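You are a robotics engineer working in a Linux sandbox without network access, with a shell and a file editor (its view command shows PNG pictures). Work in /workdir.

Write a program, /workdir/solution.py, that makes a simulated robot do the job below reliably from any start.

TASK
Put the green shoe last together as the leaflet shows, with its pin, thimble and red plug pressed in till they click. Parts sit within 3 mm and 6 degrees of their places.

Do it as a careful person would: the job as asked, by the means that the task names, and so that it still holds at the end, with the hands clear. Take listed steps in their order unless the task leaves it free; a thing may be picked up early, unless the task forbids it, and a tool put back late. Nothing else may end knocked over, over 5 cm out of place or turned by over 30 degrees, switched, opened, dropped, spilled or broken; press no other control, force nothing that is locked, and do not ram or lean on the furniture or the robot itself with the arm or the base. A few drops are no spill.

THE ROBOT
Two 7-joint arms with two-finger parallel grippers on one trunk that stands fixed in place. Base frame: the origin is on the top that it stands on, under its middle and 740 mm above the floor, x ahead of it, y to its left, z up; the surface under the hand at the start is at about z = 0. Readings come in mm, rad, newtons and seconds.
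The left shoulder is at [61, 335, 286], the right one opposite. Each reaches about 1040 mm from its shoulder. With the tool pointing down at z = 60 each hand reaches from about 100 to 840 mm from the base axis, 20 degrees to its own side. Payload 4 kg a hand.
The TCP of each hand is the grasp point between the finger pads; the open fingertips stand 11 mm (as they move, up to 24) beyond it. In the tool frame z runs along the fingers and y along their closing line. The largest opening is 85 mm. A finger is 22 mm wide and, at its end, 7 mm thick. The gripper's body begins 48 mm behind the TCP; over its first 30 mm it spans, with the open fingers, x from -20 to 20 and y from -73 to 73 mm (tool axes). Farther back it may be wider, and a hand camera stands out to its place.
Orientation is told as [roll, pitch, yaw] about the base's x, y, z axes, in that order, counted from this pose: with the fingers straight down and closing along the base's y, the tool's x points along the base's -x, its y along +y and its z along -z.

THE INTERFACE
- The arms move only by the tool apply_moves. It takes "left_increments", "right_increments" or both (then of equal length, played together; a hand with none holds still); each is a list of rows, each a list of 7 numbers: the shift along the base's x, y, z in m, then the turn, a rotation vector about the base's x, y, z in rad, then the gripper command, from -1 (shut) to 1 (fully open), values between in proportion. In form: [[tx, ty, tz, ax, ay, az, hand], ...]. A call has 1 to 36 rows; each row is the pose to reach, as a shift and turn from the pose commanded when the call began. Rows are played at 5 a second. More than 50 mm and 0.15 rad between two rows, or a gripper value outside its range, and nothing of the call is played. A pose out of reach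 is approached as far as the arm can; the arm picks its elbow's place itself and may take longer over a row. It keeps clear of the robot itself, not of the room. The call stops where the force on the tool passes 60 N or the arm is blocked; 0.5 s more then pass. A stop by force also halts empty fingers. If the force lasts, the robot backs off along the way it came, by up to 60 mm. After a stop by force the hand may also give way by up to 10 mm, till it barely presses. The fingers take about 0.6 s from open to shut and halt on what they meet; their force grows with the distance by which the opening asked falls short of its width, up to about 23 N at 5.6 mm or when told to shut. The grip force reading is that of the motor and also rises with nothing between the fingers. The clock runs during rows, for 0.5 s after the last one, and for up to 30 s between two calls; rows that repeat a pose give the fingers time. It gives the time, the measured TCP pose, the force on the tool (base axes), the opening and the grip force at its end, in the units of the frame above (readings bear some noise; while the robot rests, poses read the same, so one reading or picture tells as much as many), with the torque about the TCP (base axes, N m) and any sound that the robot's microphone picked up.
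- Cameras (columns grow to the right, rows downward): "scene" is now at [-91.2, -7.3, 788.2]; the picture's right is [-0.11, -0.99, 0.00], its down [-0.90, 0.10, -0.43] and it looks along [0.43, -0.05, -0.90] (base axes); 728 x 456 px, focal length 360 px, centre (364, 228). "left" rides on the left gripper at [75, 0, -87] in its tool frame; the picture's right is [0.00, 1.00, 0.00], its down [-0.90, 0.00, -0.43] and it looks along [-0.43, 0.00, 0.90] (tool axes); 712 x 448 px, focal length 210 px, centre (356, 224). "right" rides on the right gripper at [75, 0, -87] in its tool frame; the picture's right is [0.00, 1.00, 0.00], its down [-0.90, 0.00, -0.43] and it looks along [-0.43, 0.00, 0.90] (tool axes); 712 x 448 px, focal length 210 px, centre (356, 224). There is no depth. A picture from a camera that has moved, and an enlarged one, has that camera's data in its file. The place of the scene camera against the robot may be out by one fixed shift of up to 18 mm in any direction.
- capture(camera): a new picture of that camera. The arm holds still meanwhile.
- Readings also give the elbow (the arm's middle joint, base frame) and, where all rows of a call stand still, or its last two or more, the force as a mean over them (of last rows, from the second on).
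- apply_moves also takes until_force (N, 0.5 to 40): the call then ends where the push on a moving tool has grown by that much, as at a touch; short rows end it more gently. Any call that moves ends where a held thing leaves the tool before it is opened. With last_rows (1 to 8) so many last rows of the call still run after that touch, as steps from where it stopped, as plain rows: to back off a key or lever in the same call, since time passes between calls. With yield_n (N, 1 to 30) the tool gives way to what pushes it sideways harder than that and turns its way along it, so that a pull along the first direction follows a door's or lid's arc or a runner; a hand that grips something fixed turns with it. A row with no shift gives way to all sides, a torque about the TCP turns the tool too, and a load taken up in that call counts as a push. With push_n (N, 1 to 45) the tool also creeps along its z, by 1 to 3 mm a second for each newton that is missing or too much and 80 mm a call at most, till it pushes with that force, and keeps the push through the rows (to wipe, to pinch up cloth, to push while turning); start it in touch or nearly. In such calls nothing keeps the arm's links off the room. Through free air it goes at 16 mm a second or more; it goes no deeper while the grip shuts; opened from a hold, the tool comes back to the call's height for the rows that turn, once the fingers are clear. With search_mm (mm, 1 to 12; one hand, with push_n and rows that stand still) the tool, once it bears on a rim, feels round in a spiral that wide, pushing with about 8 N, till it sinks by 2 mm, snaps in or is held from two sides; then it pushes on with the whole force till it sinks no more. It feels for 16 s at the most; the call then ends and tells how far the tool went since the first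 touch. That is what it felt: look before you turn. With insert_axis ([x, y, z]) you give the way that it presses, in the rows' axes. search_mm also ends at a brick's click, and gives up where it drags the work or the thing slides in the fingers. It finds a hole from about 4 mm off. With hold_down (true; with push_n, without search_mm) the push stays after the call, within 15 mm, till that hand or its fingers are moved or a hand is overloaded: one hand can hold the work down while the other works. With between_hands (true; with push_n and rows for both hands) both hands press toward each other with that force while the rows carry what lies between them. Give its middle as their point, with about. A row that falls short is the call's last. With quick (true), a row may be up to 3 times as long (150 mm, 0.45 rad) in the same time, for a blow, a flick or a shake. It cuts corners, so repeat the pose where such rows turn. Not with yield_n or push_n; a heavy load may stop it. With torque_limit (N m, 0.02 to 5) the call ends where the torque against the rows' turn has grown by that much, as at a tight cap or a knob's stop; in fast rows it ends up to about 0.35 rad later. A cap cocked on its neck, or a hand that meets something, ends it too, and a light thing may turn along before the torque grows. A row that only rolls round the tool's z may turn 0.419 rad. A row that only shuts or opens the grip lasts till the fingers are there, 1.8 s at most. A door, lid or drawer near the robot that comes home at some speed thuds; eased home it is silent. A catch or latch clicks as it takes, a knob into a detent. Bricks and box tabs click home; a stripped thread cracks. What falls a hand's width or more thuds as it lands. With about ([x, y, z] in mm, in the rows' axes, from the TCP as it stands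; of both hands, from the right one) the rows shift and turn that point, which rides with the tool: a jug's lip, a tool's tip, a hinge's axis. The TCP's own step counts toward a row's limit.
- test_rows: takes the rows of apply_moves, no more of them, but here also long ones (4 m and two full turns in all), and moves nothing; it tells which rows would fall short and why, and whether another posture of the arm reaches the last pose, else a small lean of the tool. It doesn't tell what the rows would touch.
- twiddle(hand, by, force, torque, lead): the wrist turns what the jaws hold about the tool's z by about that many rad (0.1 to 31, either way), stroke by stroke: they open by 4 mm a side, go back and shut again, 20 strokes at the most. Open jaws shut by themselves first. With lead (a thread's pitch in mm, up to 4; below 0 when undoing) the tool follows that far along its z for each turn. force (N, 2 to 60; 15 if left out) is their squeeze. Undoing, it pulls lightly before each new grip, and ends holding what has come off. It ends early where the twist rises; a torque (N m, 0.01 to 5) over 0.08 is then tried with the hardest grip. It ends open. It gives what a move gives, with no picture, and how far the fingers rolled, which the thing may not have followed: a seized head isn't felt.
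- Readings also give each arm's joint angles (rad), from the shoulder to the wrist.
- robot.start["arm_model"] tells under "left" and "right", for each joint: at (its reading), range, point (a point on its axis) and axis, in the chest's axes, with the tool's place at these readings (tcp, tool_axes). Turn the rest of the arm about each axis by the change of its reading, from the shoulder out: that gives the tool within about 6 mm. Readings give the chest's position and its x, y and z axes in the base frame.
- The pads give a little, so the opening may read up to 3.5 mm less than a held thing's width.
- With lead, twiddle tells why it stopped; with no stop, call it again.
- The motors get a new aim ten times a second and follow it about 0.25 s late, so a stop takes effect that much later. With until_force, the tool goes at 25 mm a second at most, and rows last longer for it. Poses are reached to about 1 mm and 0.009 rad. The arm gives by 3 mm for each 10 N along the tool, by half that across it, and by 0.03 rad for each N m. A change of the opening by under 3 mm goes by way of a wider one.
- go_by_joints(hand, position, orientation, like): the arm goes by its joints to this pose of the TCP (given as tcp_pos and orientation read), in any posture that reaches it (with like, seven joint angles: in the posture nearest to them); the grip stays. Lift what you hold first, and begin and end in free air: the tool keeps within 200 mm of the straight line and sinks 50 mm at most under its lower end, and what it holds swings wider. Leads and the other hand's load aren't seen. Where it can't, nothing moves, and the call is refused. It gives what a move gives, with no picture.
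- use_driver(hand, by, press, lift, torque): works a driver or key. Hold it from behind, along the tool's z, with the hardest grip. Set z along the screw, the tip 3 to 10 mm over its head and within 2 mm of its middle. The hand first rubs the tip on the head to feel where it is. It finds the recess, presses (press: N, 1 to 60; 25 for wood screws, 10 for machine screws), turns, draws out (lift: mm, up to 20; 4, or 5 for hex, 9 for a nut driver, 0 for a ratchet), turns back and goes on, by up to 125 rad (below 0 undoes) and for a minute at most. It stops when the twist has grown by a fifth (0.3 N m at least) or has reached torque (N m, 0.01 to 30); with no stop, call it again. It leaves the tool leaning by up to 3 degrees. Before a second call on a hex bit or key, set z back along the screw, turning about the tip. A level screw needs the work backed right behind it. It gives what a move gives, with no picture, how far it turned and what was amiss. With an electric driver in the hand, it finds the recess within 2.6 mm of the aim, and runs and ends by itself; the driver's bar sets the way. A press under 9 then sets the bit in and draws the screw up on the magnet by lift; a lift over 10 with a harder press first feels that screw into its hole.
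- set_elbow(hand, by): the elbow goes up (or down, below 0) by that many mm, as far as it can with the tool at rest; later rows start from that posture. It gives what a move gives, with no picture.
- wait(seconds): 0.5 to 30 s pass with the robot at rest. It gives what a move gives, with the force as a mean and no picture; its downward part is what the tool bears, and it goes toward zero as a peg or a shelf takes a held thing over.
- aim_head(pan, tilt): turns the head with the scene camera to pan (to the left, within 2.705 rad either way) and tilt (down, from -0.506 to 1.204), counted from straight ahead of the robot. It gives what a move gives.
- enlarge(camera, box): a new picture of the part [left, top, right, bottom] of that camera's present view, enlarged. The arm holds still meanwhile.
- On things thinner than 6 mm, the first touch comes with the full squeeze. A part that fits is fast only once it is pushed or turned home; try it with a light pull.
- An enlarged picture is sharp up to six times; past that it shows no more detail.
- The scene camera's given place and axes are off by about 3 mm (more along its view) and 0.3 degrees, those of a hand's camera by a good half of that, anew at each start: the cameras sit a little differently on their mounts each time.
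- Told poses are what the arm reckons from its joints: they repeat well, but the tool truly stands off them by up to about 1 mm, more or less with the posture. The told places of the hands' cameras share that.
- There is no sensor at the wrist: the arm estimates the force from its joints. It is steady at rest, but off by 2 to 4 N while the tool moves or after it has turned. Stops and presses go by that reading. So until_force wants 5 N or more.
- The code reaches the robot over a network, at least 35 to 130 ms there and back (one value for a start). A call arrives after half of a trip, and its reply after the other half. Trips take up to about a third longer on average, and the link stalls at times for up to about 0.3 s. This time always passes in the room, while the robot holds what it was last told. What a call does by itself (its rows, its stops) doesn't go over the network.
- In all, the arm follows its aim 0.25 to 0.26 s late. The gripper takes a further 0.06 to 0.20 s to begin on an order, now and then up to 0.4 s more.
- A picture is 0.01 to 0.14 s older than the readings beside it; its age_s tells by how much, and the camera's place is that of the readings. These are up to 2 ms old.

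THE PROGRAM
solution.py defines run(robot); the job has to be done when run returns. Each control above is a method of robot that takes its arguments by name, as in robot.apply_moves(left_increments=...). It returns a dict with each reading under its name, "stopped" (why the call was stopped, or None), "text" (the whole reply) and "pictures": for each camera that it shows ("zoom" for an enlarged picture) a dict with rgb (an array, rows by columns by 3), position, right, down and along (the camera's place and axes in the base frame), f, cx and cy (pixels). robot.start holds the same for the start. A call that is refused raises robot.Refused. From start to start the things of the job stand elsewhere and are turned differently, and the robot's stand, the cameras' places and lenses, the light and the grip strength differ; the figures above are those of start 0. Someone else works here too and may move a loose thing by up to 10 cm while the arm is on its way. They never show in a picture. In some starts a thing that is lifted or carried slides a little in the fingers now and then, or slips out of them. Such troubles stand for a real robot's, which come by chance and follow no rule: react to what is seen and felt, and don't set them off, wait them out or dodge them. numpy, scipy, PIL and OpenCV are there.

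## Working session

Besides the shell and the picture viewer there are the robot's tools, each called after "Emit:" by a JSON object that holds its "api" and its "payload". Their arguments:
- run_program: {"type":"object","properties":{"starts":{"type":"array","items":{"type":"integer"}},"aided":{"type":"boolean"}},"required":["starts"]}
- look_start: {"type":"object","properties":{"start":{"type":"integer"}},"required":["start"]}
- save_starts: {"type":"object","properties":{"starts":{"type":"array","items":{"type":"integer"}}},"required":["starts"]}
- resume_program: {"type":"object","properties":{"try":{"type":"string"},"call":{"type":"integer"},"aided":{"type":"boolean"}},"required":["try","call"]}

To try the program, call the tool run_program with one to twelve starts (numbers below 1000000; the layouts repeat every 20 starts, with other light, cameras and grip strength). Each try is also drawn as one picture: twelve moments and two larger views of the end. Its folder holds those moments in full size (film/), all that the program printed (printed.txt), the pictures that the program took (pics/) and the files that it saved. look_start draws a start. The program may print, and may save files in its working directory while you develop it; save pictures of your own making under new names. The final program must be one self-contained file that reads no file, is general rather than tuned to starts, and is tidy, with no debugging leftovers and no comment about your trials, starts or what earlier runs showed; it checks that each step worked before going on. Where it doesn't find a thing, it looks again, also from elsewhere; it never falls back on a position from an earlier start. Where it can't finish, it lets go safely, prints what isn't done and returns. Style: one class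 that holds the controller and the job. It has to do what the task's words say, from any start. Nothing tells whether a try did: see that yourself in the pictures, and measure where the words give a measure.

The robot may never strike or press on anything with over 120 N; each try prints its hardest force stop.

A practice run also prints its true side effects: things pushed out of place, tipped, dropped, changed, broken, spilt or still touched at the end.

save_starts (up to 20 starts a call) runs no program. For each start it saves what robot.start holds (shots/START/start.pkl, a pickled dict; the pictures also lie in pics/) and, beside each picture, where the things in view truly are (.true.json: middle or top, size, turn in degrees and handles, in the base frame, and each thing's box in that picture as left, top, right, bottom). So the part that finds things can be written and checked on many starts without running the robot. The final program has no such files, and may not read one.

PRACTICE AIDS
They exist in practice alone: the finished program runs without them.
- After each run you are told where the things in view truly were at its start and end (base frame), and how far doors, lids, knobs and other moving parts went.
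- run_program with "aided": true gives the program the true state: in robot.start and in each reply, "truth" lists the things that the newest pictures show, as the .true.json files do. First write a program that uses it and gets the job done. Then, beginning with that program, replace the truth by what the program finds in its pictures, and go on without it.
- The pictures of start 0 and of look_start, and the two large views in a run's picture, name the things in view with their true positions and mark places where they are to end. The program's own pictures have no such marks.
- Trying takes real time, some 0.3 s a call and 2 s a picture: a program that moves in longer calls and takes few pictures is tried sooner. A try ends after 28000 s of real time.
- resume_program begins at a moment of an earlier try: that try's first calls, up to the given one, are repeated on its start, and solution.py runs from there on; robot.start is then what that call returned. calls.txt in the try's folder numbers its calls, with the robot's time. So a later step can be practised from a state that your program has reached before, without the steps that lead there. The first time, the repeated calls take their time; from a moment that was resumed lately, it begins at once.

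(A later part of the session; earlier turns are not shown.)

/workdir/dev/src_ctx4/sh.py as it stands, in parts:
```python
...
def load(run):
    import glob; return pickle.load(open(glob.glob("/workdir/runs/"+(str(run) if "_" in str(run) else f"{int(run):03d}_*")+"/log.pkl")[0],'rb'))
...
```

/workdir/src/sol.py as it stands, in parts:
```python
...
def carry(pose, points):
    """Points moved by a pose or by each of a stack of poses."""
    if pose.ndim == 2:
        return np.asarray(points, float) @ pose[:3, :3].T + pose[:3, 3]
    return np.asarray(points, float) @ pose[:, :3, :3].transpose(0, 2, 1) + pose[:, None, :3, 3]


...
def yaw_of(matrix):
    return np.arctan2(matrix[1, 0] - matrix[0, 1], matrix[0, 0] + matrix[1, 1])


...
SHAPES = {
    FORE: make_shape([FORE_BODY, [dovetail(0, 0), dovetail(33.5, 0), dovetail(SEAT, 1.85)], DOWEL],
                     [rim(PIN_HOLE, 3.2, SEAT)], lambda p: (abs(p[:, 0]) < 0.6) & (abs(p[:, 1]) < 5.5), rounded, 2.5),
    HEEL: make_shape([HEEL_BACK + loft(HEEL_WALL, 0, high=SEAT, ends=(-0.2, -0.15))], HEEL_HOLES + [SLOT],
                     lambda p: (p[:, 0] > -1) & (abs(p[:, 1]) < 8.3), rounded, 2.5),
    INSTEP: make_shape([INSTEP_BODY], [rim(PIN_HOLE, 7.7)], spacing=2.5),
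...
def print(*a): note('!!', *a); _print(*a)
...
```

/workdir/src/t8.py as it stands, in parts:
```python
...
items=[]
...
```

```bash
cd /workdir/src; cat sh.py fk.py; grep -n "DROP\|truth" ../runs/021_start82/trace.txt | head -20; grep -n "measure . lock pin\|measure . steel" ../runs/021_start82/trace.txt | cut -c1-150 | head -40
```

```text
import sys; sys.path.insert(0,'/workdir/src')
from sol import *
def unpack(p):
    d=dict(p); d['rgb']=cv2.imdecode(p['jpg'],1); return make_view(d)
def overlay(v,S,T,screens=(),col=(255,0,255),img=None):
    img=v.rgb.copy() if img is None else img
    p,_=contour(S,T,v.eye,S.radius/45,screens)
    for u in project(v,p): cv2.circle(img,tuple(int(x) for x in (u-.5)*8),10,col,-1,cv2.LINE_AA,3)
    return img
def sheet(imgs,cols=4,w=440,out='/tmp/s.png'):
    H,W=imgs[0].shape[:2]; h=int(w*H/W); S=np.zeros(((len(imgs)+cols-1)//cols*h,cols*w,3),np.uint8)
    for k,i in enumerate(imgs): S[k//cols*h:k//cols*h+h,k%cols*w:k%cols*w+w]=cv2.resize(i,(w,h),interpolation=cv2.INTER_AREA)
    cv2.imwrite(out,S[...,::-1])
def lab(i,t): i=np.ascontiguousarray(i).copy(); cv2.putText(i,str(t),(5,25),0,0.8,(255,255,0),2); return i
def load(run):
    import glob; return pickle.load(open(glob.glob("/workdir/runs/"+(str(run) if "_" in str(run) else f"{int(run):03d}_*")+"/log.pkl")[0],'rb'))
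def shp(l): return STAGES[min(2,max(0,l['stage']-1))] if l['name']==FORE else SHAPES[l['name']]
if __name__=='__main__':
    L=load(sys.argv[1]); a=sys.argv[2]
    idx=eval(a) if a[0] in '[r' else [k for k,l in enumerate(L) if l['tag'].startswith(a)]
    ims=[]
    for k in idx:
        l=L[k]; v=unpack(l['pic'])
        ims.append(lab(overlay(v,shp(l),l['T']) if 'T0' in l and len(sys.argv)<6 else v.rgb,f"{k} {l['tag']}"))
    sheet(ims,int(sys.argv[3]) if len(sys.argv)>3 else 4,int(sys.argv[4]) if len(sys.argv)>4 else 440)
from sh import *
class Fake(LastAssembler):
    def __init__(s, l, done):
        s.l=l; s.poses=dict(l['poses']); s.done=list(done); s.load=None; s.let_go_at={}
        d=dict(l['pic']); d['rgb']=cv2.imdecode(d['jpg'],1); s.v=make_view(d,0.0,l['grey'])
    def zoom(s,*a,**k): return s.v
    def overview(s,*a,**k): return s.v
    def tool(s,h): return s.l['tool']
    def width(s,h): return s.l['w']
STEPS_=(HEEL,INSTEP,PIN,THIMBLE,PLUG)
def fake(run,k):
    l=load(run)[k]; return Fake(l,STEPS_[:l['stage']-1]),l
def desc(n,T,sh): return f"{carry(T,SHAPES[n].middle).round(1)} axis {T[:3,2].round(2)} {sh:.2f}"
from builtins import print
class Plan(LastAssembler):
    def __init__(s,poses,done=()):
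        s.poses=dict(poses); s.done=list(done); s.load=None; s.aims=dict(PARKS); s.tries=0; s.dice=np.random.default_rng(0); s.let_go_at={}
        s.openings=dict.fromkeys(SIDES,WIDEST); s.tests=0
        s.now={h+'_joint angles':[0]*6+[-SIDES[h]*posture(h,PARKS[h][None])[1][0]] for h in SIDES}
    def width(s,h): return s.openings[h]
    def tool(s,h): return s.aims[h]
    def call(s,c,**k): s.tests+=1; return dict(text='')
37:   ## truth last heel part [180.0, -3.0, 39.0] [109.0, 63.0, 78.0] mine [178.  -6.  39.]
47:   ## truth last heel part [180.0, -3.0, 39.0] [109.0, 63.0, 78.0] mine [178.  -6.  39.]
56:   ## truth last heel part [179.0, -3.0, 39.0] [109.0, 63.0, 78.0] mine [177.  -6.  39.]
71:   ## truth instep block [403.0, 193.0, 21.0] [76.0, 54.0, 42.0] mine [400. 191.  21.]
86:   ## truth lock pin [337.0, -200.0, 17.0] [13.0, 13.0, 34.0] mine [ 337. -202.   17.]
92:   ## DROP lock pin at [ 307. -102.   91.]
104:   ## truth lock pin [300.0, -154.0, 5.0] [13.0, 13.0, 34.0] mine [ 299. -156.    6.]
118:   ## truth lock pin [300.0, -154.0, 5.0] [13.0, 13.0, 34.0] mine [ 299. -156.    6.]
131:   ## truth lock pin [300.0, -154.0, 5.0] [13.0, 13.0, 34.0] mine [ 299. -156.    6.]
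145:   ## truth lock pin [300.0, -154.0, 5.0] [13.0, 13.0, 34.0] mine [ 299. -156.    6.]
159:   ## truth lock pin [300.0, -154.0, 5.0] [13.0, 13.0, 34.0] mine [ 299. -156.    6.]
173:   ## truth lock pin [300.0, -154.0, 5.0] [13.0, 13.0, 34.0] mine [ 299. -156.    6.]
187:   ## truth lock pin [300.0, -154.0, 5.0] [13.0, 13.0, 34.0] mine [ 299. -156.    6.]
201:   ## truth lock pin [300.0, -154.0, 5.0] [13.0, 13.0, 34.0] mine [ 299. -156.    5.]
215:   ## truth lock pin [300.0, -154.0, 5.0] [13.0, 13.0, 34.0] mine [ 299. -157.    6.]
229:   ## truth lock pin [300.0, -154.0, 5.0] [13.0, 13.0, 34.0] mine [ 298. -156.    6.]
243:   ## truth lock pin [300.0, -154.0, 5.0] [13.0, 13.0, 34.0] mine [ 299. -156.    6.]
257:   ## truth lock pin [300.0, -154.0, 5.0] [13.0, 13.0, 34.0] mine [ 299. -156.    6.]
271:   ## truth lock pin [300.0, -154.0, 5.0] [13.0, 13.0, 34.0] mine [ 299. -156.    6.]
286:   ## truth lock pin [300.0, -154.0, 5.0] [13.0, 13.0, 34.0] mine [ 299. -156.    6.]
14:  [32/12] measure s lock pin 0.90 moved [ 0.5 -0.2  0. ] [-0.  0. -0.] at [ 353.3 -197.9   17. ]
15:  [33/13] measure s steel thi 0.92 moved [-0.1 -0.1  0. ] [-0.  0. -0.] at [ 325.4 -157.    16. ]
88:  [195/50] measure r lock pin 0.88 moved [-0.3  3.1  0. ] [ 0.  0. -0.] at [ 336.6 -199.3   17. ]
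89:  [197/51] measure r lock pin 0.94 moved [0.2 0.  0. ] [-0.  0. -0.] at [ 336.8 -199.3   17. ]
97:  [220/57] measure s lock pin 0.49 moved [0.7 0.1 0. ] [ 0. -0. -0.] at [ 295.7 -165.6   17. ]
98:  [221/58] measure s lock pin 0.79 moved [0.4 0.4 0. ] [0.  0.1 0.7] at [ 299.4 -156.3    5.6] down [ 0.99  0.01 -0.16]
99:  [222/59] measure s lock pin 0.45 moved [ 1.4 -0.   0. ] [-0.2 -0.   1. ] at [ 311.5 -170.3    5.6] down [ 0.99  0.   -0.16]
100:  [223/60] measure s lock pin 0.47 moved [ 0.4 -0.7  0. ] [ 0.1 -0.5  2.9] at [ 298.2 -157.     5.6] down [ 0.99  0.   -0.16]
101:  [224/61] measure s lock pin 0.84 moved [-0.7  0.4  0.1] [ 2.2 -0.7 -2.5] at [ 299.4 -156.2    5.6] down [ 0.99  0.   -0.12]
102:  [225/62] measure s lock pin 0.57 moved [-1.6  0.5 -0. ] [ 0.  -0.3 -0.2] at [ 294.5 -153.    12.9] down [ 0.76 -0.01 -0.65]
103:  [226/63] measure s lock pin 0.53 moved [ 1.3 -0.1 -0.3] [ 0.8 -2.2 -0.9] at [ 291.5 -155.8   15.1] down [ 0.58 -0.08 -0.81]
106:  [232/64] measure r lock pin 0.56 moved [1.3 1.9 0.4] [ 2.7 -0.9 -3.4] at [ 300.7 -154.3    6. ] down [ 0.    1.   -0.07]
111:  [251/70] measure s lock pin 0.45 moved [0.7 0.1 0. ] [-0. -0. -0.] at [ 295.6 -165.6   17. ]
112:  [252/71] measure s lock pin 0.77 moved [-1.7  0.8  0. ] [0.1 0.4 2.3] at [ 299.3 -156.4    5.6] down [ 0.99  0.01 -0.16]
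113:  [253/72] measure s lock pin 0.45 moved [ 1.4 -0.   0. ] [-0.2 -0.   0.9] at [ 311.5 -170.3    5.6] down [ 0.99  0.   -0.16]
114:  [254/73] measure s lock pin 0.47 moved [ 0.4 -0.8  0. ] [ 0.1 -0.5  3.2] at [ 298.2 -157.1    5.6] down [ 0.99  0.   -0.16]
115:  [255/74] measure s lock pin 0.82 moved [-0.6  0.4  0.2] [ 2.3 -0.7 -2.4] at [ 299.4 -156.2    5.7] down [ 0.99  0.   -0.11]
116:  [256/75] measure s lock pin 0.61 moved [-0.2  0.2  0.2] [3.8 1.4 1.6] at [ 288.5 -163.4   17.6] down [ 0.48 -0.11  0.87]
117:  [257/76] measure s lock pin 0.59 moved [-1.6  0.5  0. ] [-0.2 -0.3 -0.4] at [ 294.5 -153.    12.9] down [ 0.76 -0.01 -0.65]
120:  [263/77] measure r lock pin 0.55 moved [1.6 1.8 0.5] [ 3.5 -1.1 -3.9] at [ 300.9 -154.3    6.2] down [ 0.    1.   -0.05]
125:  [281/83] measure s lock pin 0.77 moved [-1.8  0.9  0. ] [0.1 0.4 2.6] at [ 299.3 -156.4    5.6] down [ 0.99  0.01 -0.16]
126:  [282/84] measure s lock pin 0.47 moved [ 0.4 -0.8  0. ] [ 0.1 -0.5  3.2] at [ 298.2 -157.1    5.6] down [ 0.99  0.   -0.16]
127:  [283/85] measure s lock pin 0.47 moved [ 1.4 -0.1  0. ] [-0.2 -0.   1. ] at [ 311.4 -170.3    5.6] down [ 0.99  0.   -0.16]
128:  [284/86] measure s lock pin 0.83 moved [-0.3  0.6 -0.3] [ 4.  -0.9 -1.3] at [ 299.4 -156.2    5.7] down [ 0.99  0.   -0.11]
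129:  [285/87] measure s lock pin 0.62 moved [-0.2  0.2  0.2] [3.9 1.1 1.8] at [ 288.5 -163.4   17.6] down [ 0.48 -0.11  0.87]
130:  [286/88] measure s lock pin 0.59 moved [-1.5  0.5  0. ] [-0.2 -0.2 -0.3] at [ 294.5 -153.1   13. ] down [ 0.75 -0.02 -0.66]
133:  [292/89] measure r lock pin 0.60 moved [1.4 1.9 0.3] [ 2.3 -0.8 -3.5] at [ 300.8 -154.2    6. ] down [ 0.    1.   -0.07]
138:  [311/95] measure s lock pin 0.46 moved [0.7 0.  0. ] [-0. -0. -0.] at [ 295.6 -165.5   17. ]
139:  [312/96] measure s lock pin 0.78 moved [0.4 0.4 0. ] [0.  0.1 0.7] at [ 299.4 -156.3    5.6] down [ 0.99  0.01 -0.16]
140:  [313/97] measure s lock pin 0.44 moved [1.4 0.  0. ] [-0.1 -0.   0.8] at [ 311.5 -170.2    5.6] down [ 0.99  0.   -0.16]
141:  [314/98] measure s lock pin 0.48 moved [ 0.4 -0.7  0. ] [ 0.1 -0.5  3.2] at [ 298.2 -157.1    5.6] down [ 0.99  0.   -0.16]
142:  [315/99] measure s lock pin 0.81 moved [-0.   0.7 -1.4] [ 5.  -1.3 -1.9] at [ 299.5 -156.3    5.4] down [ 0.99 -0.   -0.15]
143:  [316/100] measure s lock pin 0.63 moved [-0.1  0.2  0.2] [3.7 1.3 1.6] at [ 288.6 -163.4   17.6] down [ 0.48 -0.11  0.87]
144:  [317/101] measure s lock pin 0.59 moved [-1.4  1.3  0.2] [-1.1  0.5 -0.2] at [ 294.6 -152.3   13.2] down [ 0.74 -0.01 -0.68]
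147:  [323/102] measure r lock pin 0.00 moved [2.3 2.6 0. ] [0.1 0.7 4.4] at [ 301.7 -153.8    5.6] down [-0.02  0.99 -0.16]
152:  [342/108] measure s lock pin 0.46 moved [ 0.7 -0.2  0. ] [-0. -0. -0.] at [ 295.7 -165.6   17. ]
153:  [343/109] measure s lock pin 0.78 moved [-1.7  0.9  0. ] [0.1 0.5 3.1] at [ 299.3 -156.4    5.6] down [ 0.99  0.01 -0.16]
154:  [344/110] measure s lock pin 0.48 moved [ 0.4 -0.7  0. ] [ 0.1 -0.5  2.8] at [ 298.3 -157.     5.6] down [ 0.99  0.   -0.16]
155:  [345/111] measure s lock pin 0.45 moved [0.8 0.1 0. ] [-0.1 -0.   0.3] at [ 310.7 -170.2    5.6] down [ 0.99  0.   -0.16]
156:  [346/112] measure s lock pin 0.83 moved [-0.5  0.5  0.1] [ 2.7 -0.7 -1.8] at [ 299.3 -156.1    5.7] down [ 0.99  0.   -0.11]
```

```bash
cd /workdir/src; sed -n 104,110p ../runs/021_start82/trace.txt | cut -c1-160; python3 sh.py 021_start82 "[61,64,65,102]" 2 600
```

```text
   ## truth lock pin [300.0, -154.0, 5.0] [13.0, 13.0, 34.0] mine [ 299. -156.    6.]
[230] t=243.6 GRASP lock pin right [ 300. -154.   28.] w 34 tilt -0.0 roll 7.0 twist [-1.08] down [ 0.99  0.   -0.12] cpu 53
  [232/64] measure r lock pin 0.56 moved [1.3 1.9 0.4] [ 2.7 -0.9 -3.4] at [ 300.7 -154.3    6. ] down [ 0.    1.   -0.07]
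!! Trying again: the lock pin is not where it was seen.
  [243/66] measure r last fore 0.89 moved [-0.1  0.3  0. ] [-0.  -0.  -0.2] at [295.2 -51.3  39.1]
  [244/67] measure r last fore 0.67 moved [ 0.  -0.5 -0. ] [0.  0.  0.2] at [295.2 -51.8  39.1]
  [245/68] inspect r lock pin 0.53 moved [-0.   0.  -2.3] [-0.1 -0.1  0. ] at [311.7 -58.4  38.6]
```

View /tmp/s.png

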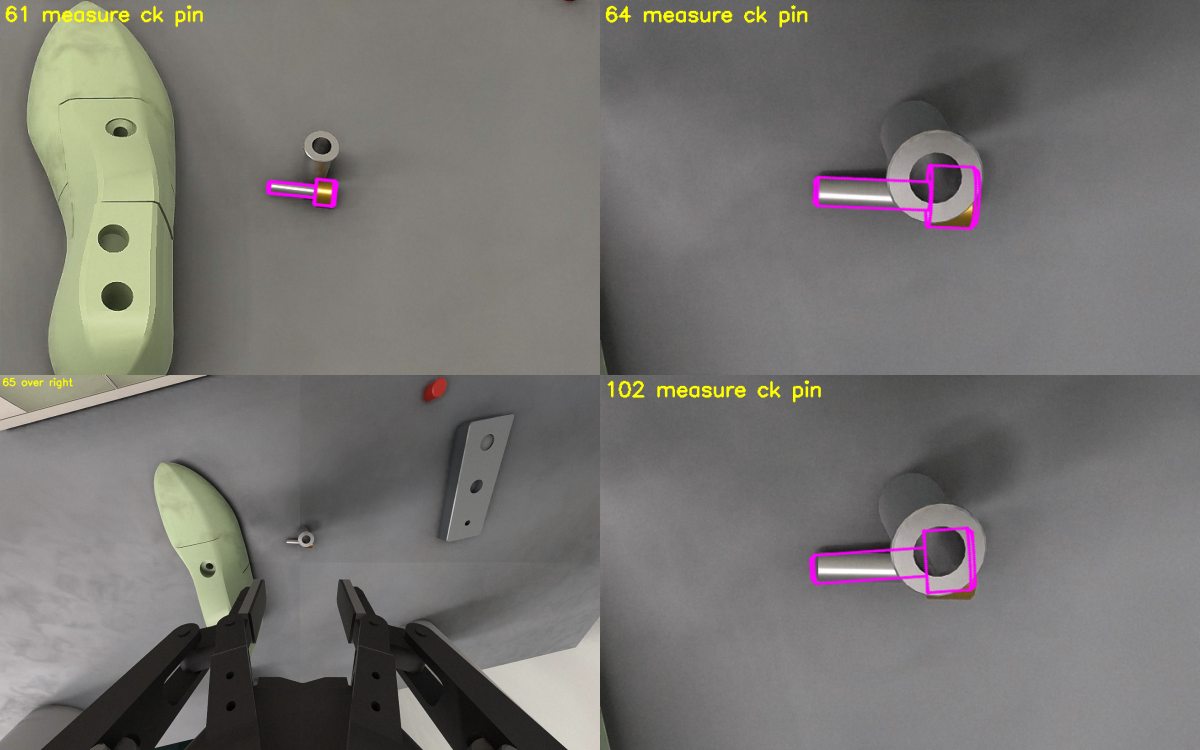

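```bash
cd /workdir/src; awk '/DROP steel/{f=1} f' ../runs/021_start86/trace.txt | grep -v "measure s" | cut -c1-150 | head -40
```

```text
   ## DROP steel thimble at [ 159. -102.  114.]
   >> 449 apply_moves ['heard: thud'] w 85.2 0.0
!! Trying again: the steel thimble is not between the fingers.
  [454/125] measure r last fore 0.73 moved [ 0.2 -0.   0. ] [-0.  -0.  -0.2] at [ 244.2 -121.4   39.1]
  [455/126] measure r last fore 0.74 moved [-0.9  0.3  0. ] [-0.  -0.  -0.3] at [ 243.3 -121.1   39.1]
  [456/127] inspect r steel thi 0.22 moved [-0.  -0.   1.6] [0. 0. 0.] at [168.2 -82.9  65.6]
  [472/135] measure l steel thi 0.86 moved [3.1 3.6 1. ] [ 0.3 15.2 -0. ] at [ 209.5 -318.3   17. ] down [ 0.26 -0.01 -0.96]
   ## truth steel thimble [202.0, -326.0, 8.0] [18.0, 18.0, 32.0] mine [ 210. -318.   17.]
[476] t=570.7 GRASP steel thimble right [ 217. -318.   52.] w 18 tilt -30.0 roll -0.0 twist [-0.01] down [ 0.26 -0.01 -0.96] cpu 99
  [479/136] measure r steel thi 0.24 moved [13.4 -4.3  0.1] [ -2.2 -37.5   0.4] at [ 223.  -322.5   17. ] down [ 0.38 -0.03 -0.93]
  [484/138] measure r steel thi 0.65 moved [-1.3  1.3 -0. ] [-0.  -0.1 -0.9] at [ 203.  -327.8    8. ] down [ 1.   -0.01 -0.07]
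!! Trying again: the steel thimble is not where it was seen.
  [487/139] measure r last fore 0.80 moved [0.9 0.3 0. ] [-0.  -0.   0.3] at [ 244.2 -120.8   39.1]
  [488/140] measure r last fore 0.75 moved [-0.5  0.2  0. ] [-0.  -0.  -0.2] at [ 243.7 -120.5   39.1]
  [489/141] inspect r steel thi 0.24 moved [-0.  -0.   1.8] [ 0. -0.  0.] at [168.5 -82.3  65.7]
  [505/149] measure l steel thi 0.86 moved [3.2 3.8 1. ] [ 0.4 14.8 -0. ] at [ 209.4 -318.5   17. ] down [ 0.26 -0.01 -0.97]
   ## truth steel thimble [202.0, -326.0, 8.0] [18.0, 18.0, 32.0] mine [ 209. -319.   17.]
[509] t=608.0 GRASP steel thimble right [ 217. -319.   52.] w 18 tilt -30.0 roll -0.0 twist [-0.01] down [ 0.26 -0.01 -0.97] cpu 121
  [511/150] measure r steel thi 0.25 moved [13.5 -3.7  0.1] [ -2.  -37.3   0.3] at [ 222.9 -322.2   17. ] down [ 0.38 -0.03 -0.92]
  [516/152] measure r steel thi 0.56 moved [-1.4  1.8 -2.7] [ 0.1 -0.1 -0. ] at [146.6 -75.7  77. ] down [ 1. -0. -0.]
  [517/153] measure r steel thi 0.49 moved [ 2.5 -3.6 -0.2] [ 0.4 -0.5  0.5] at [56.4 -0.5 12. ] down [ 0.97 -0.06  0.22]
  [518/154] measure r steel thi 0.32 moved [ 3.5 -4.3  2.5] [-0.   2.2 -0.4] at [149.7 -92.2  93.6] down [ 0.47 -0.01  0.88]
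!! Trying again: the steel thimble is not where it was seen.
  [521/155] measure r last fore 0.80 moved [ 0.5 -0.5  0. ] [-0.  -0.   0.2] at [ 244.1 -121.    39.1]
  [522/156] measure r last fore 0.75 moved [-0.7  0.2  0. ] [-0.  -0.  -0.3] at [ 243.5 -120.8   39.1]
  [523/157] inspect r steel thi 0.27 moved [-0.  -0.   1.7] [ 0.1  0.  -0. ] at [168.3 -82.6  65.6]
  [541/167] measure l steel thi 0.69 moved [-1.9 -4.2 -0. ] [-0.   0.  -0.4] at [  98.2 -417.5    8. ] down [ 1.    0.   -0.07]
  [542/168] measure l steel thi 0.52 moved [-0.3  0.1 -0. ] [-0.   0.  -0.6] at [ 74.9 265.8   8. ] down [ 1.   -0.   -0.07]
  [543/169] measure l steel thi 0.54 moved [-5.4  2.4 -0.8] [1.9 7.3 3.9] at [ 162.  -108.1   89. ] down [ 0.41  0.21 -0.89]
  [544/170] measure l steel thi 0.53 moved [-4.3 -3.4 -3.1] [ 0.2 -0.7 -0.3] at [ 157.8 -105.4   91. ] down [0.51 0.01 0.86]
  [550/172] measure r steel thi 0.73 moved [ 0.2 -0.  -0. ] [-0.  -0.1 -2.1] at [ 204.3 -328.1    8. ] down [ 1.   -0.01 -0.07]
  [551/173] measure r steel thi 0.51 moved [-0.6  0.8  0.1] [-0.  -0.3 -4.3] at [ 211.4 -330.    21.6] down [ 1.   -0.01 -0.07]
  [552/174] measure r steel thi 0.49 moved [ 3.4 -2.4  0.3] [ 0.7 -1.1  2.1] at [ 231.2 -176.5   10.8] down [ 0.96  0.07 -0.27]
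  [558/176] measure l steel thi 0.42 moved [-0.7  0.3 -0. ] [-0.2  0.   3. ] at [490.7 593.3   8. ] down [ 1.    0.01 -0.07]
  [559/177] measure l steel thi 0.12 moved [-3.2 -0.6 -0. ] [0.2 0.  3.4] at [342.7 654.8   8. ] down [ 1.   -0.   -0.07]
  [566/179] measure r steel thi 0.58 moved [ 0.8  1.8 -0. ] [0.  0.1 1.8] at [ 202.8 -327.3    8. ] down [ 1.    0.01 -0.07]
  [567/180] measure r steel thi 0.49 moved [2.4 2.6 0. ] [ 0.1 -0.8 -0.5] at [ 55.4 -17.7  17.8] down [0.64 0.02 0.77]
  [574/182] measure l steel thi 0.75 moved [-0.5  2.  -0. ] [-0.  -0.3 -4.1] at [ 204.9 -327.4    8. ] down [ 1.   -0.01 -0.07]
  [575/183] measure l steel thi 0.53 moved [-0.1  1.  -0. ] [ 0.  -0.  -0.7] at [505. 582.   8.] down [ 1.   -0.   -0.07]
  [576/184] measure l steel thi 0.43 moved [ 0.8 -0.7  0.3] [2.3 1.8 2.3] at [ 28. -48.  15.] down [ 0.76  0.08 -0.64]
```

```bash
cd /workdir/src; grep -n -B3 "stopped on its way" ../runs/021_start89/trace.txt | cut -c1-220 | head -24; echo; grep -n -B3 "stopped on its way" ../runs/021_start94/trace.txt | cut -c1-220 | head
```

```text
192-   ## DROP size plug at [ 322. -162.   80.]
193-!! Trying again: the size plug is not between the fingers.
194-   >> 482 apply_moves ['the right upper arm leant on something, up to 58 N', 'hardest press of base, trunk or arm so far: 55 N', 'stopped in row 6 (right hand): the arm was blocked; the commanded pose is now the meas
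195:!! Trying again: the right hand was stopped on its way.
196-   >> 483 apply_moves ['the right upper arm leant on something, up to 68 N', 'hardest press of base, trunk or arm so far: 64 N', 'stopped in row 4 (right hand): the arm was blocked (upper arm on something outside); t
197:!! Trying again: the right hand was stopped on its way.
198-   >> 484 apply_moves ['the right upper arm leant on something, up to 67 N', 'hardest press of base, trunk or arm so far: 66 N', 'stopped in row 4 (right hand): the arm was blocked (upper arm on something outside); t
199:!! Trying again: the right hand was stopped on its way.
200-   >> 485 apply_moves ['the right upper arm leant on something, up to 72 N', 'hardest press of base, trunk or arm so far: 71 N', 'stopped in row 4 (right hand): the arm was blocked (upper arm on something outside); t
201:!! Trying again: the right hand was stopped on its way.
202-   >> 486 apply_moves ['the right upper arm leant on something, up to 28 N', 'hardest press of base, trunk or arm so far: 71 N', 'stopped in row 3 (right hand): the arm was blocked (upper arm on something outside); t
203:!! Trying again: the right hand was stopped on its way.
204-   >> 487 apply_moves ['the right upper arm leant on something, up to 77 N', 'hardest press of base, trunk or arm so far: 77 N', 'stopped in row 4 (right hand): the arm was blocked (upper arm on something outside); t
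205:!! Trying again: the right hand was stopped on its way.
206-   >> 488 apply_moves ['the right upper arm leant on something, up to 71 N', 'hardest press of base, trunk or arm so far: 77 N', 'stopped in row 2 (right hand): the arm was blocked (upper arm on something outside); t
207:!! Trying again: the right hand was stopped on its way.

85-  [154/53] load l instep bl 0.90 moved [0.1 0.2 0.2] [-0.3 -0.3  0.2] at [184.4 404.   21.2]
86-   width 48.0
87-   >> 162 apply_moves ['left hand out of reach, approached as far as the arm can: row 10 (row 10: joint 3, 7 at its end (1 is at the s'] w 46.8 85.2
88:!! Trying again: the left hand was stopped on its way.
```

```bash
cd /workdir/src; sed -n 183,194p ../runs/021_start89/trace.txt | cut -c1-200; sed -n 207,216p ../runs/021_start89/trace.txt | cut -c1-200; sed -n 470,495p ../runs/021_start89/calls.txt | cut -c1-200; ls ../runs/021_start89 ../runs/021_start89/film; grep -l "leant" ../runs/*/trace.txt
```

```text
  [452/111] measure r last fore 0.82 moved [-0.1 -0.2  0. ] [-0.  0.  0.] at [174.5   2.2  39.1]
  [453/112] measure r last fore 0.91 moved [0.1 0.2 0. ] [-0. -0. -0.] at [174.6   2.4  39.1]
  [454/113] inspect r steel thi 0.95 moved [-0.1  0.  -0.1] [-0.  -0.4  0. ] at [226.1  69.1  63.8]
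   ## truth size plug [321.0, -160.0, 7.0] [14.0, 14.0, 13.0] mine [ 321. -161.    7.]
[465] t=615.5 GRASP size plug right [ 322. -165.   32.] w 14 tilt -30.0 roll -0.0 twist [-0.22] down [-0.  0. -1.] cpu 118
  [470/115] measure r size plug 0.99 moved [ 0.1 -0.5  0. ] [0. 0. 0.] at [ 321.3 -161.3    6.5]
  [472/116] measure r size plug 0.99 moved [-0.1 -0.3  0. ] [0. 0. 0.] at [ 321.3 -161.7    6.5]
  [476/117] load r size plug 0.99 moved [ 0.3  0.2 -0.2] [ 1.  -0.4 -0. ] at [ 321.6 -161.4    6.3]
   width 13.7
   ## DROP size plug at [ 322. -162.   80.]
!! Trying again: the size plug is not between the fingers.
   >> 482 apply_moves ['the right upper arm leant on something, up to 58 N', 'hardest press of base, trunk or arm so far: 55 N', 'stopped in row 6 (right hand): the arm was blocked; the commanded pose
!! Trying again: the right hand was stopped on its way.
  [493/119] measure s size plug 0.87 moved [ 0.4 -0.2  0. ] [-0. -0. -0.] at [ 345.5 -160.7    6.5]
   ## truth size plug [346.0, -160.0, 7.0] [14.0, 14.0, 13.0] mine [ 346. -161.    7.]
   ?? 497 r (row 14: joint 6, 7 at its end (1 is at the shoulder); short
[498] t=656.9 GRASP size plug right [ 346. -165.   32.] w 14 tilt -30.0 roll -0.0 twist [-0.13] down [-0.  0. -1.] cpu 121
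   >> 499 apply_moves ['hardest press of base, trunk or arm so far: 77 N'] w 85.1 31.9
   >> 501 apply_moves ['hardest press of base, trunk or arm so far: 77 N'] w 85.1 31.9
  [503/120] measure r size plug 0.97 moved [ 0.1 -0.4  0. ] [ 0. -0.  0.] at [ 345.6 -161.1    6.5]
   >> 504 apply_moves ['hardest press of base, trunk or arm so far: 77 N'] w 85.1 31.9
  [505/121] measure r size plug 0.99 moved [-0.3  0.1  0. ] [ 0. -0.  0.] at [ 345.3 -161.     6.5]
470 624.8 s enlarge
471 626.9 s apply_moves
472 627.0 s enlarge
473 628.1 s apply_moves
474 630.5 s apply_moves
475 632.5 s apply_moves
476 632.6 s enlarge
477 634.5 s apply_moves
478 635.1 s test_rows
479 639.2 s apply_moves
480 641.0 s apply_moves
481 642.0 s apply_moves
482 644.7 s apply_moves
483 646.9 s apply_moves
484 649.0 s apply_moves
485 651.5 s apply_moves
486 653.5 s apply_moves
487 654.9 s apply_moves
488 656.9 s apply_moves
489 657.0 s enlarge
490 657.1 s enlarge
491 657.2 s enlarge
492 657.4 s enlarge
493 658.6 s enlarge
494 658.8 s test_rows
495 659.1 s test_rows
../runs/021_start89:
calls.txt
film
film.png
log.pkl
pics
printed.txt
solution.py
trace.txt

../runs/021_start89/film:
00_0s.png
01_26s.png
02_62s.png
03_95s.png
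04_136s.png
05_168s.png
06_235s.png
07_290s.png
08_403s.png
09_505s.png
10_659s.png
11_728s.png
../runs/021_start89/trace.txt
```

View /workdir/runs/021_start89/film/10_659s.png

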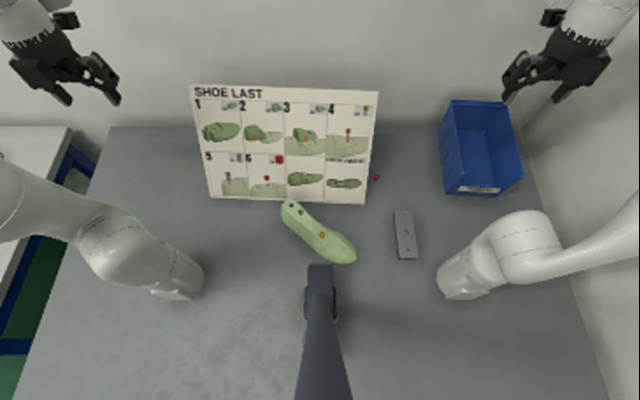

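```bash
cd /workdir/src; grep -n "^   >> 48[0-9]" ../runs/021_start89/trace.txt | cut -c1-420 | head -3; python3 - <<'E'
from fk import *
L=load('021_start89')
l=L[119]
for n,T in l['poses'].items(): print(n, carry(T,SHAPES[n].middle).round(), np.degrees(yaw_of(T)).round())
print([ (k,L[k]['tag']) for k in range(116,122)])
E
```

```text
194:   >> 482 apply_moves ['the right upper arm leant on something, up to 58 N', 'hardest press of base, trunk or arm so far: 55 N', 'stopped in row 6 (right hand): the arm was blocked; the commanded pose is now the measured one'] w 85.1 85.1
196:   >> 483 apply_moves ['the right upper arm leant on something, up to 68 N', 'hardest press of base, trunk or arm so far: 64 N', 'stopped in row 4 (right hand): the arm was blocked (upper arm on something outside); the commanded pose is now'] w 85.1 85.1
198:   >> 484 apply_moves ['the right upper arm leant on something, up to 67 N', 'hardest press of base, trunk or arm so far: 66 N', 'stopped in row 4 (right hand): the arm was blocked (upper arm on something outside); the commanded pose is now'] w 85.1 85.1
leaflet [351.  81. 132.] -3.0
parts bin [ 403. -426.   63.] -4.0
last forepart [146. -33.  23.] -128.0
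fittings holder [ 176. -220.    8.] 0.0
[(116, 'measure e plug'), (117, 'load e plug'), (118, 'over scene'), (119, 'measure e plug'), (120, 'measure e plug'), (121, 'measure e plug')]
```

```bash
cd /workdir; cat > solution.py <<'E'
import numpy as np
def run(robot):
    r=robot.start
    def p(r): print({k:np.round(r[k],2).tolist() for k in r if k.startswith('right') and ('elbow' in k or 'joint' in k or 'pos' in k or 'orient' in k)}, r.get('stopped'))
    p(r)
    r=robot.set_elbow(hand='right',by=300); p(r); print(r['text'][:300])
    r=robot.set_elbow(hand='right',by=300); p(r); print(r['text'][:300])
    for j in r.get('arm_model',{}).get('right',[]): print(j)
E
head -5 runs/021_start89/calls.txt; python3 - <<'E'
import pickle,glob
s=pickle.load(open(glob.glob('/workdir/shots/*/start.pkl')[0],'rb'))
print(s['arm_model']['right'])
E
```

```text
1 1.3 s aim_head
2 4.9 s apply_moves
3 8.3 s apply_moves
4 12.0 s apply_moves
5 13.1 s set_elbow
{'at': [-0.6833, 0.57596, -1.18892, 1.49645, 0.53669, 1.42873, 2.61712], 'range': [[-3.05433, 3.05433], [-2.19911, 2.19911], [-3.05433, 3.05433], [0.03491, 2.53073], [-3.05433, 3.05433], [-2.04204, 2.04204], [-3.05433, 3.05433]], 'point': [[60.0, -330.0, -128.3], [56.6, -334.2, 0.0], [141.4, -411.5, 176.5], [228.0, -478.8, 356.1], [404.3, -370.6, 330.1], [495.0, -318.0, 315.3], [495.2, -317.9, 147.8]], 'axis': [[0.0, 0.0, 1.0], [0.6314, 0.7755, 0.0], [-0.4224, 0.3439, -0.8386], [-0.3682, 0.7803, 0.5054], [-0.8573, -0.4953, 0.1401], [-0.5004, 0.8658, -0.0009], [-0.0016, 0.0001, 1.0]], 'slides': [False, False, False, False, False, False, False], 'tcp': [495.4, -317.9, 5.8], 'tool_axes': [[-1.0, 0.0004, -0.0016], [0.0004, 1.0, 0.0], [0.0016, -0.0001, -1.0]]}
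```

Emit:
{"api": "resume_program", "payload": {"try": "021_start89", "call": 481, "aided": true}}

```text
start 89: the program ran to its end; ended at 645 s after 2 calls; force stops 0; side effects: none; picture: runs/022_start89/film.png
truly, at the start (base frame, mm): last forepart middle [144.0, -32.0, 23.0], turned -128.0 degrees; last heel part middle [193.0, 209.0, 39.0], turned 112.0 degrees; instep block middle [7.0, 172.0, 21.0], turned -63.0 degrees; lock pin middle [281.0, -169.0, 17.0], turned -74.0 degrees; steel thimble middle [74.0, -210.0, 16.0], turned -29.0 degrees; size plug middle [321.0, -160.0, 7.0], turned -34.0 degrees; leaflet middle [370.0, 85.0, 133.0], turned -93.0 degrees; parts bin middle [401.0, -425.0, 63.0], turned -94.0 degrees; fittings holder middle [176.0, -220.0, 8.0], turned -90.0 degrees
truly, at the end (base frame, mm): last forepart middle [144.0, -32.0, 23.0], turned -129.0 degrees; last heel part middle [207.0, 53.0, 39.0], turned -129.0 degrees; instep block middle [170.0, 5.0, 57.0], turned -129.0 degrees; lock pin middle [158.0, -5.0, 41.0], turned 157.0 degrees; steel thimble middle [225.0, 70.0, 64.0], turned -50.0 degrees; size plug middle [346.0, -160.0, 7.0], turned -17.0 degrees; fittings holder middle [176.0, -220.0, 8.0], turned -90.0 degrees; leaflet middle [370.0, 85.0, 133.0], turned -93.0 degrees; parts bin middle [401.0, -425.0, 63.0], turned -94.0 degrees
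{'right_tcp_pos': [322.1, -165.8, 151.4], 'right_orientation': [0.0, -0.52, 1.83], 'right_joint angles': [-0.84, 0.8, -1.37, 2.22, -2.71, -0.67, 1.09], 'right_elbow': [251.1, -558.0, 583.9], "right joints allow a turn about the tool's z of": [4.54, -3.14]} None
{'right_tcp_pos': [322.3, -165.8, 151.2], 'right_orientation': [0.0, -0.52, 1.83], 'right_joint angles': [-0.77, 0.63, -1.16, 2.22, -3.05, -0.62, 1.46], 'right_elbow': [228.1, -507.2, 629.1]} None
time: 643.8
left_tcp_pos: [330.1, 430.0, 329.9]
left_orientation: [0.0, 0.002, -3.141]
left_force: [1.2, 0.0, 1.3]
left_ft_torque: [0.02, 0.09, -0.08]
left_gripper_width: 85.1
left_grip_force: 0.0
left_joint angles: [0.757, -0.14, 0.997, 1.855, 0.119, 1.363, 0.209]
left_elbow: [26.9, 372.7, 702.9]
r
{'right_tcp_pos': [322.3, -165.8, 151.2], 'right_orientation': [0.0, -0.52, 1.83], 'right_joint angles': [-0.77, 0.63, -1.16, 2.22, -3.05, -0.62, 1.46], 'right_elbow': [228.1, -507.2, 629.1]} None
time: 644.7
left_tcp_pos: [330.1, 430.0, 329.9]
left_orientation: [0.0, 0.002, -3.141]
left_force: [1.2, 0.0, 1.3]
left_ft_torque: [-0.01, 0.06, -0.06]
left_gripper_width: 85.1
left_grip_force: 0.1
left_joint angles: [0.757, -0.14, 0.997, 1.855, 0.119, 1.363, 0.209]
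left_elbow: [26.9, 372.7, 702.9]
```

```bash
cd /workdir/src; python3 sh.py 021_start86 "[135,136,138,172,182,137]" 3 440
```

```text
(no output)
```

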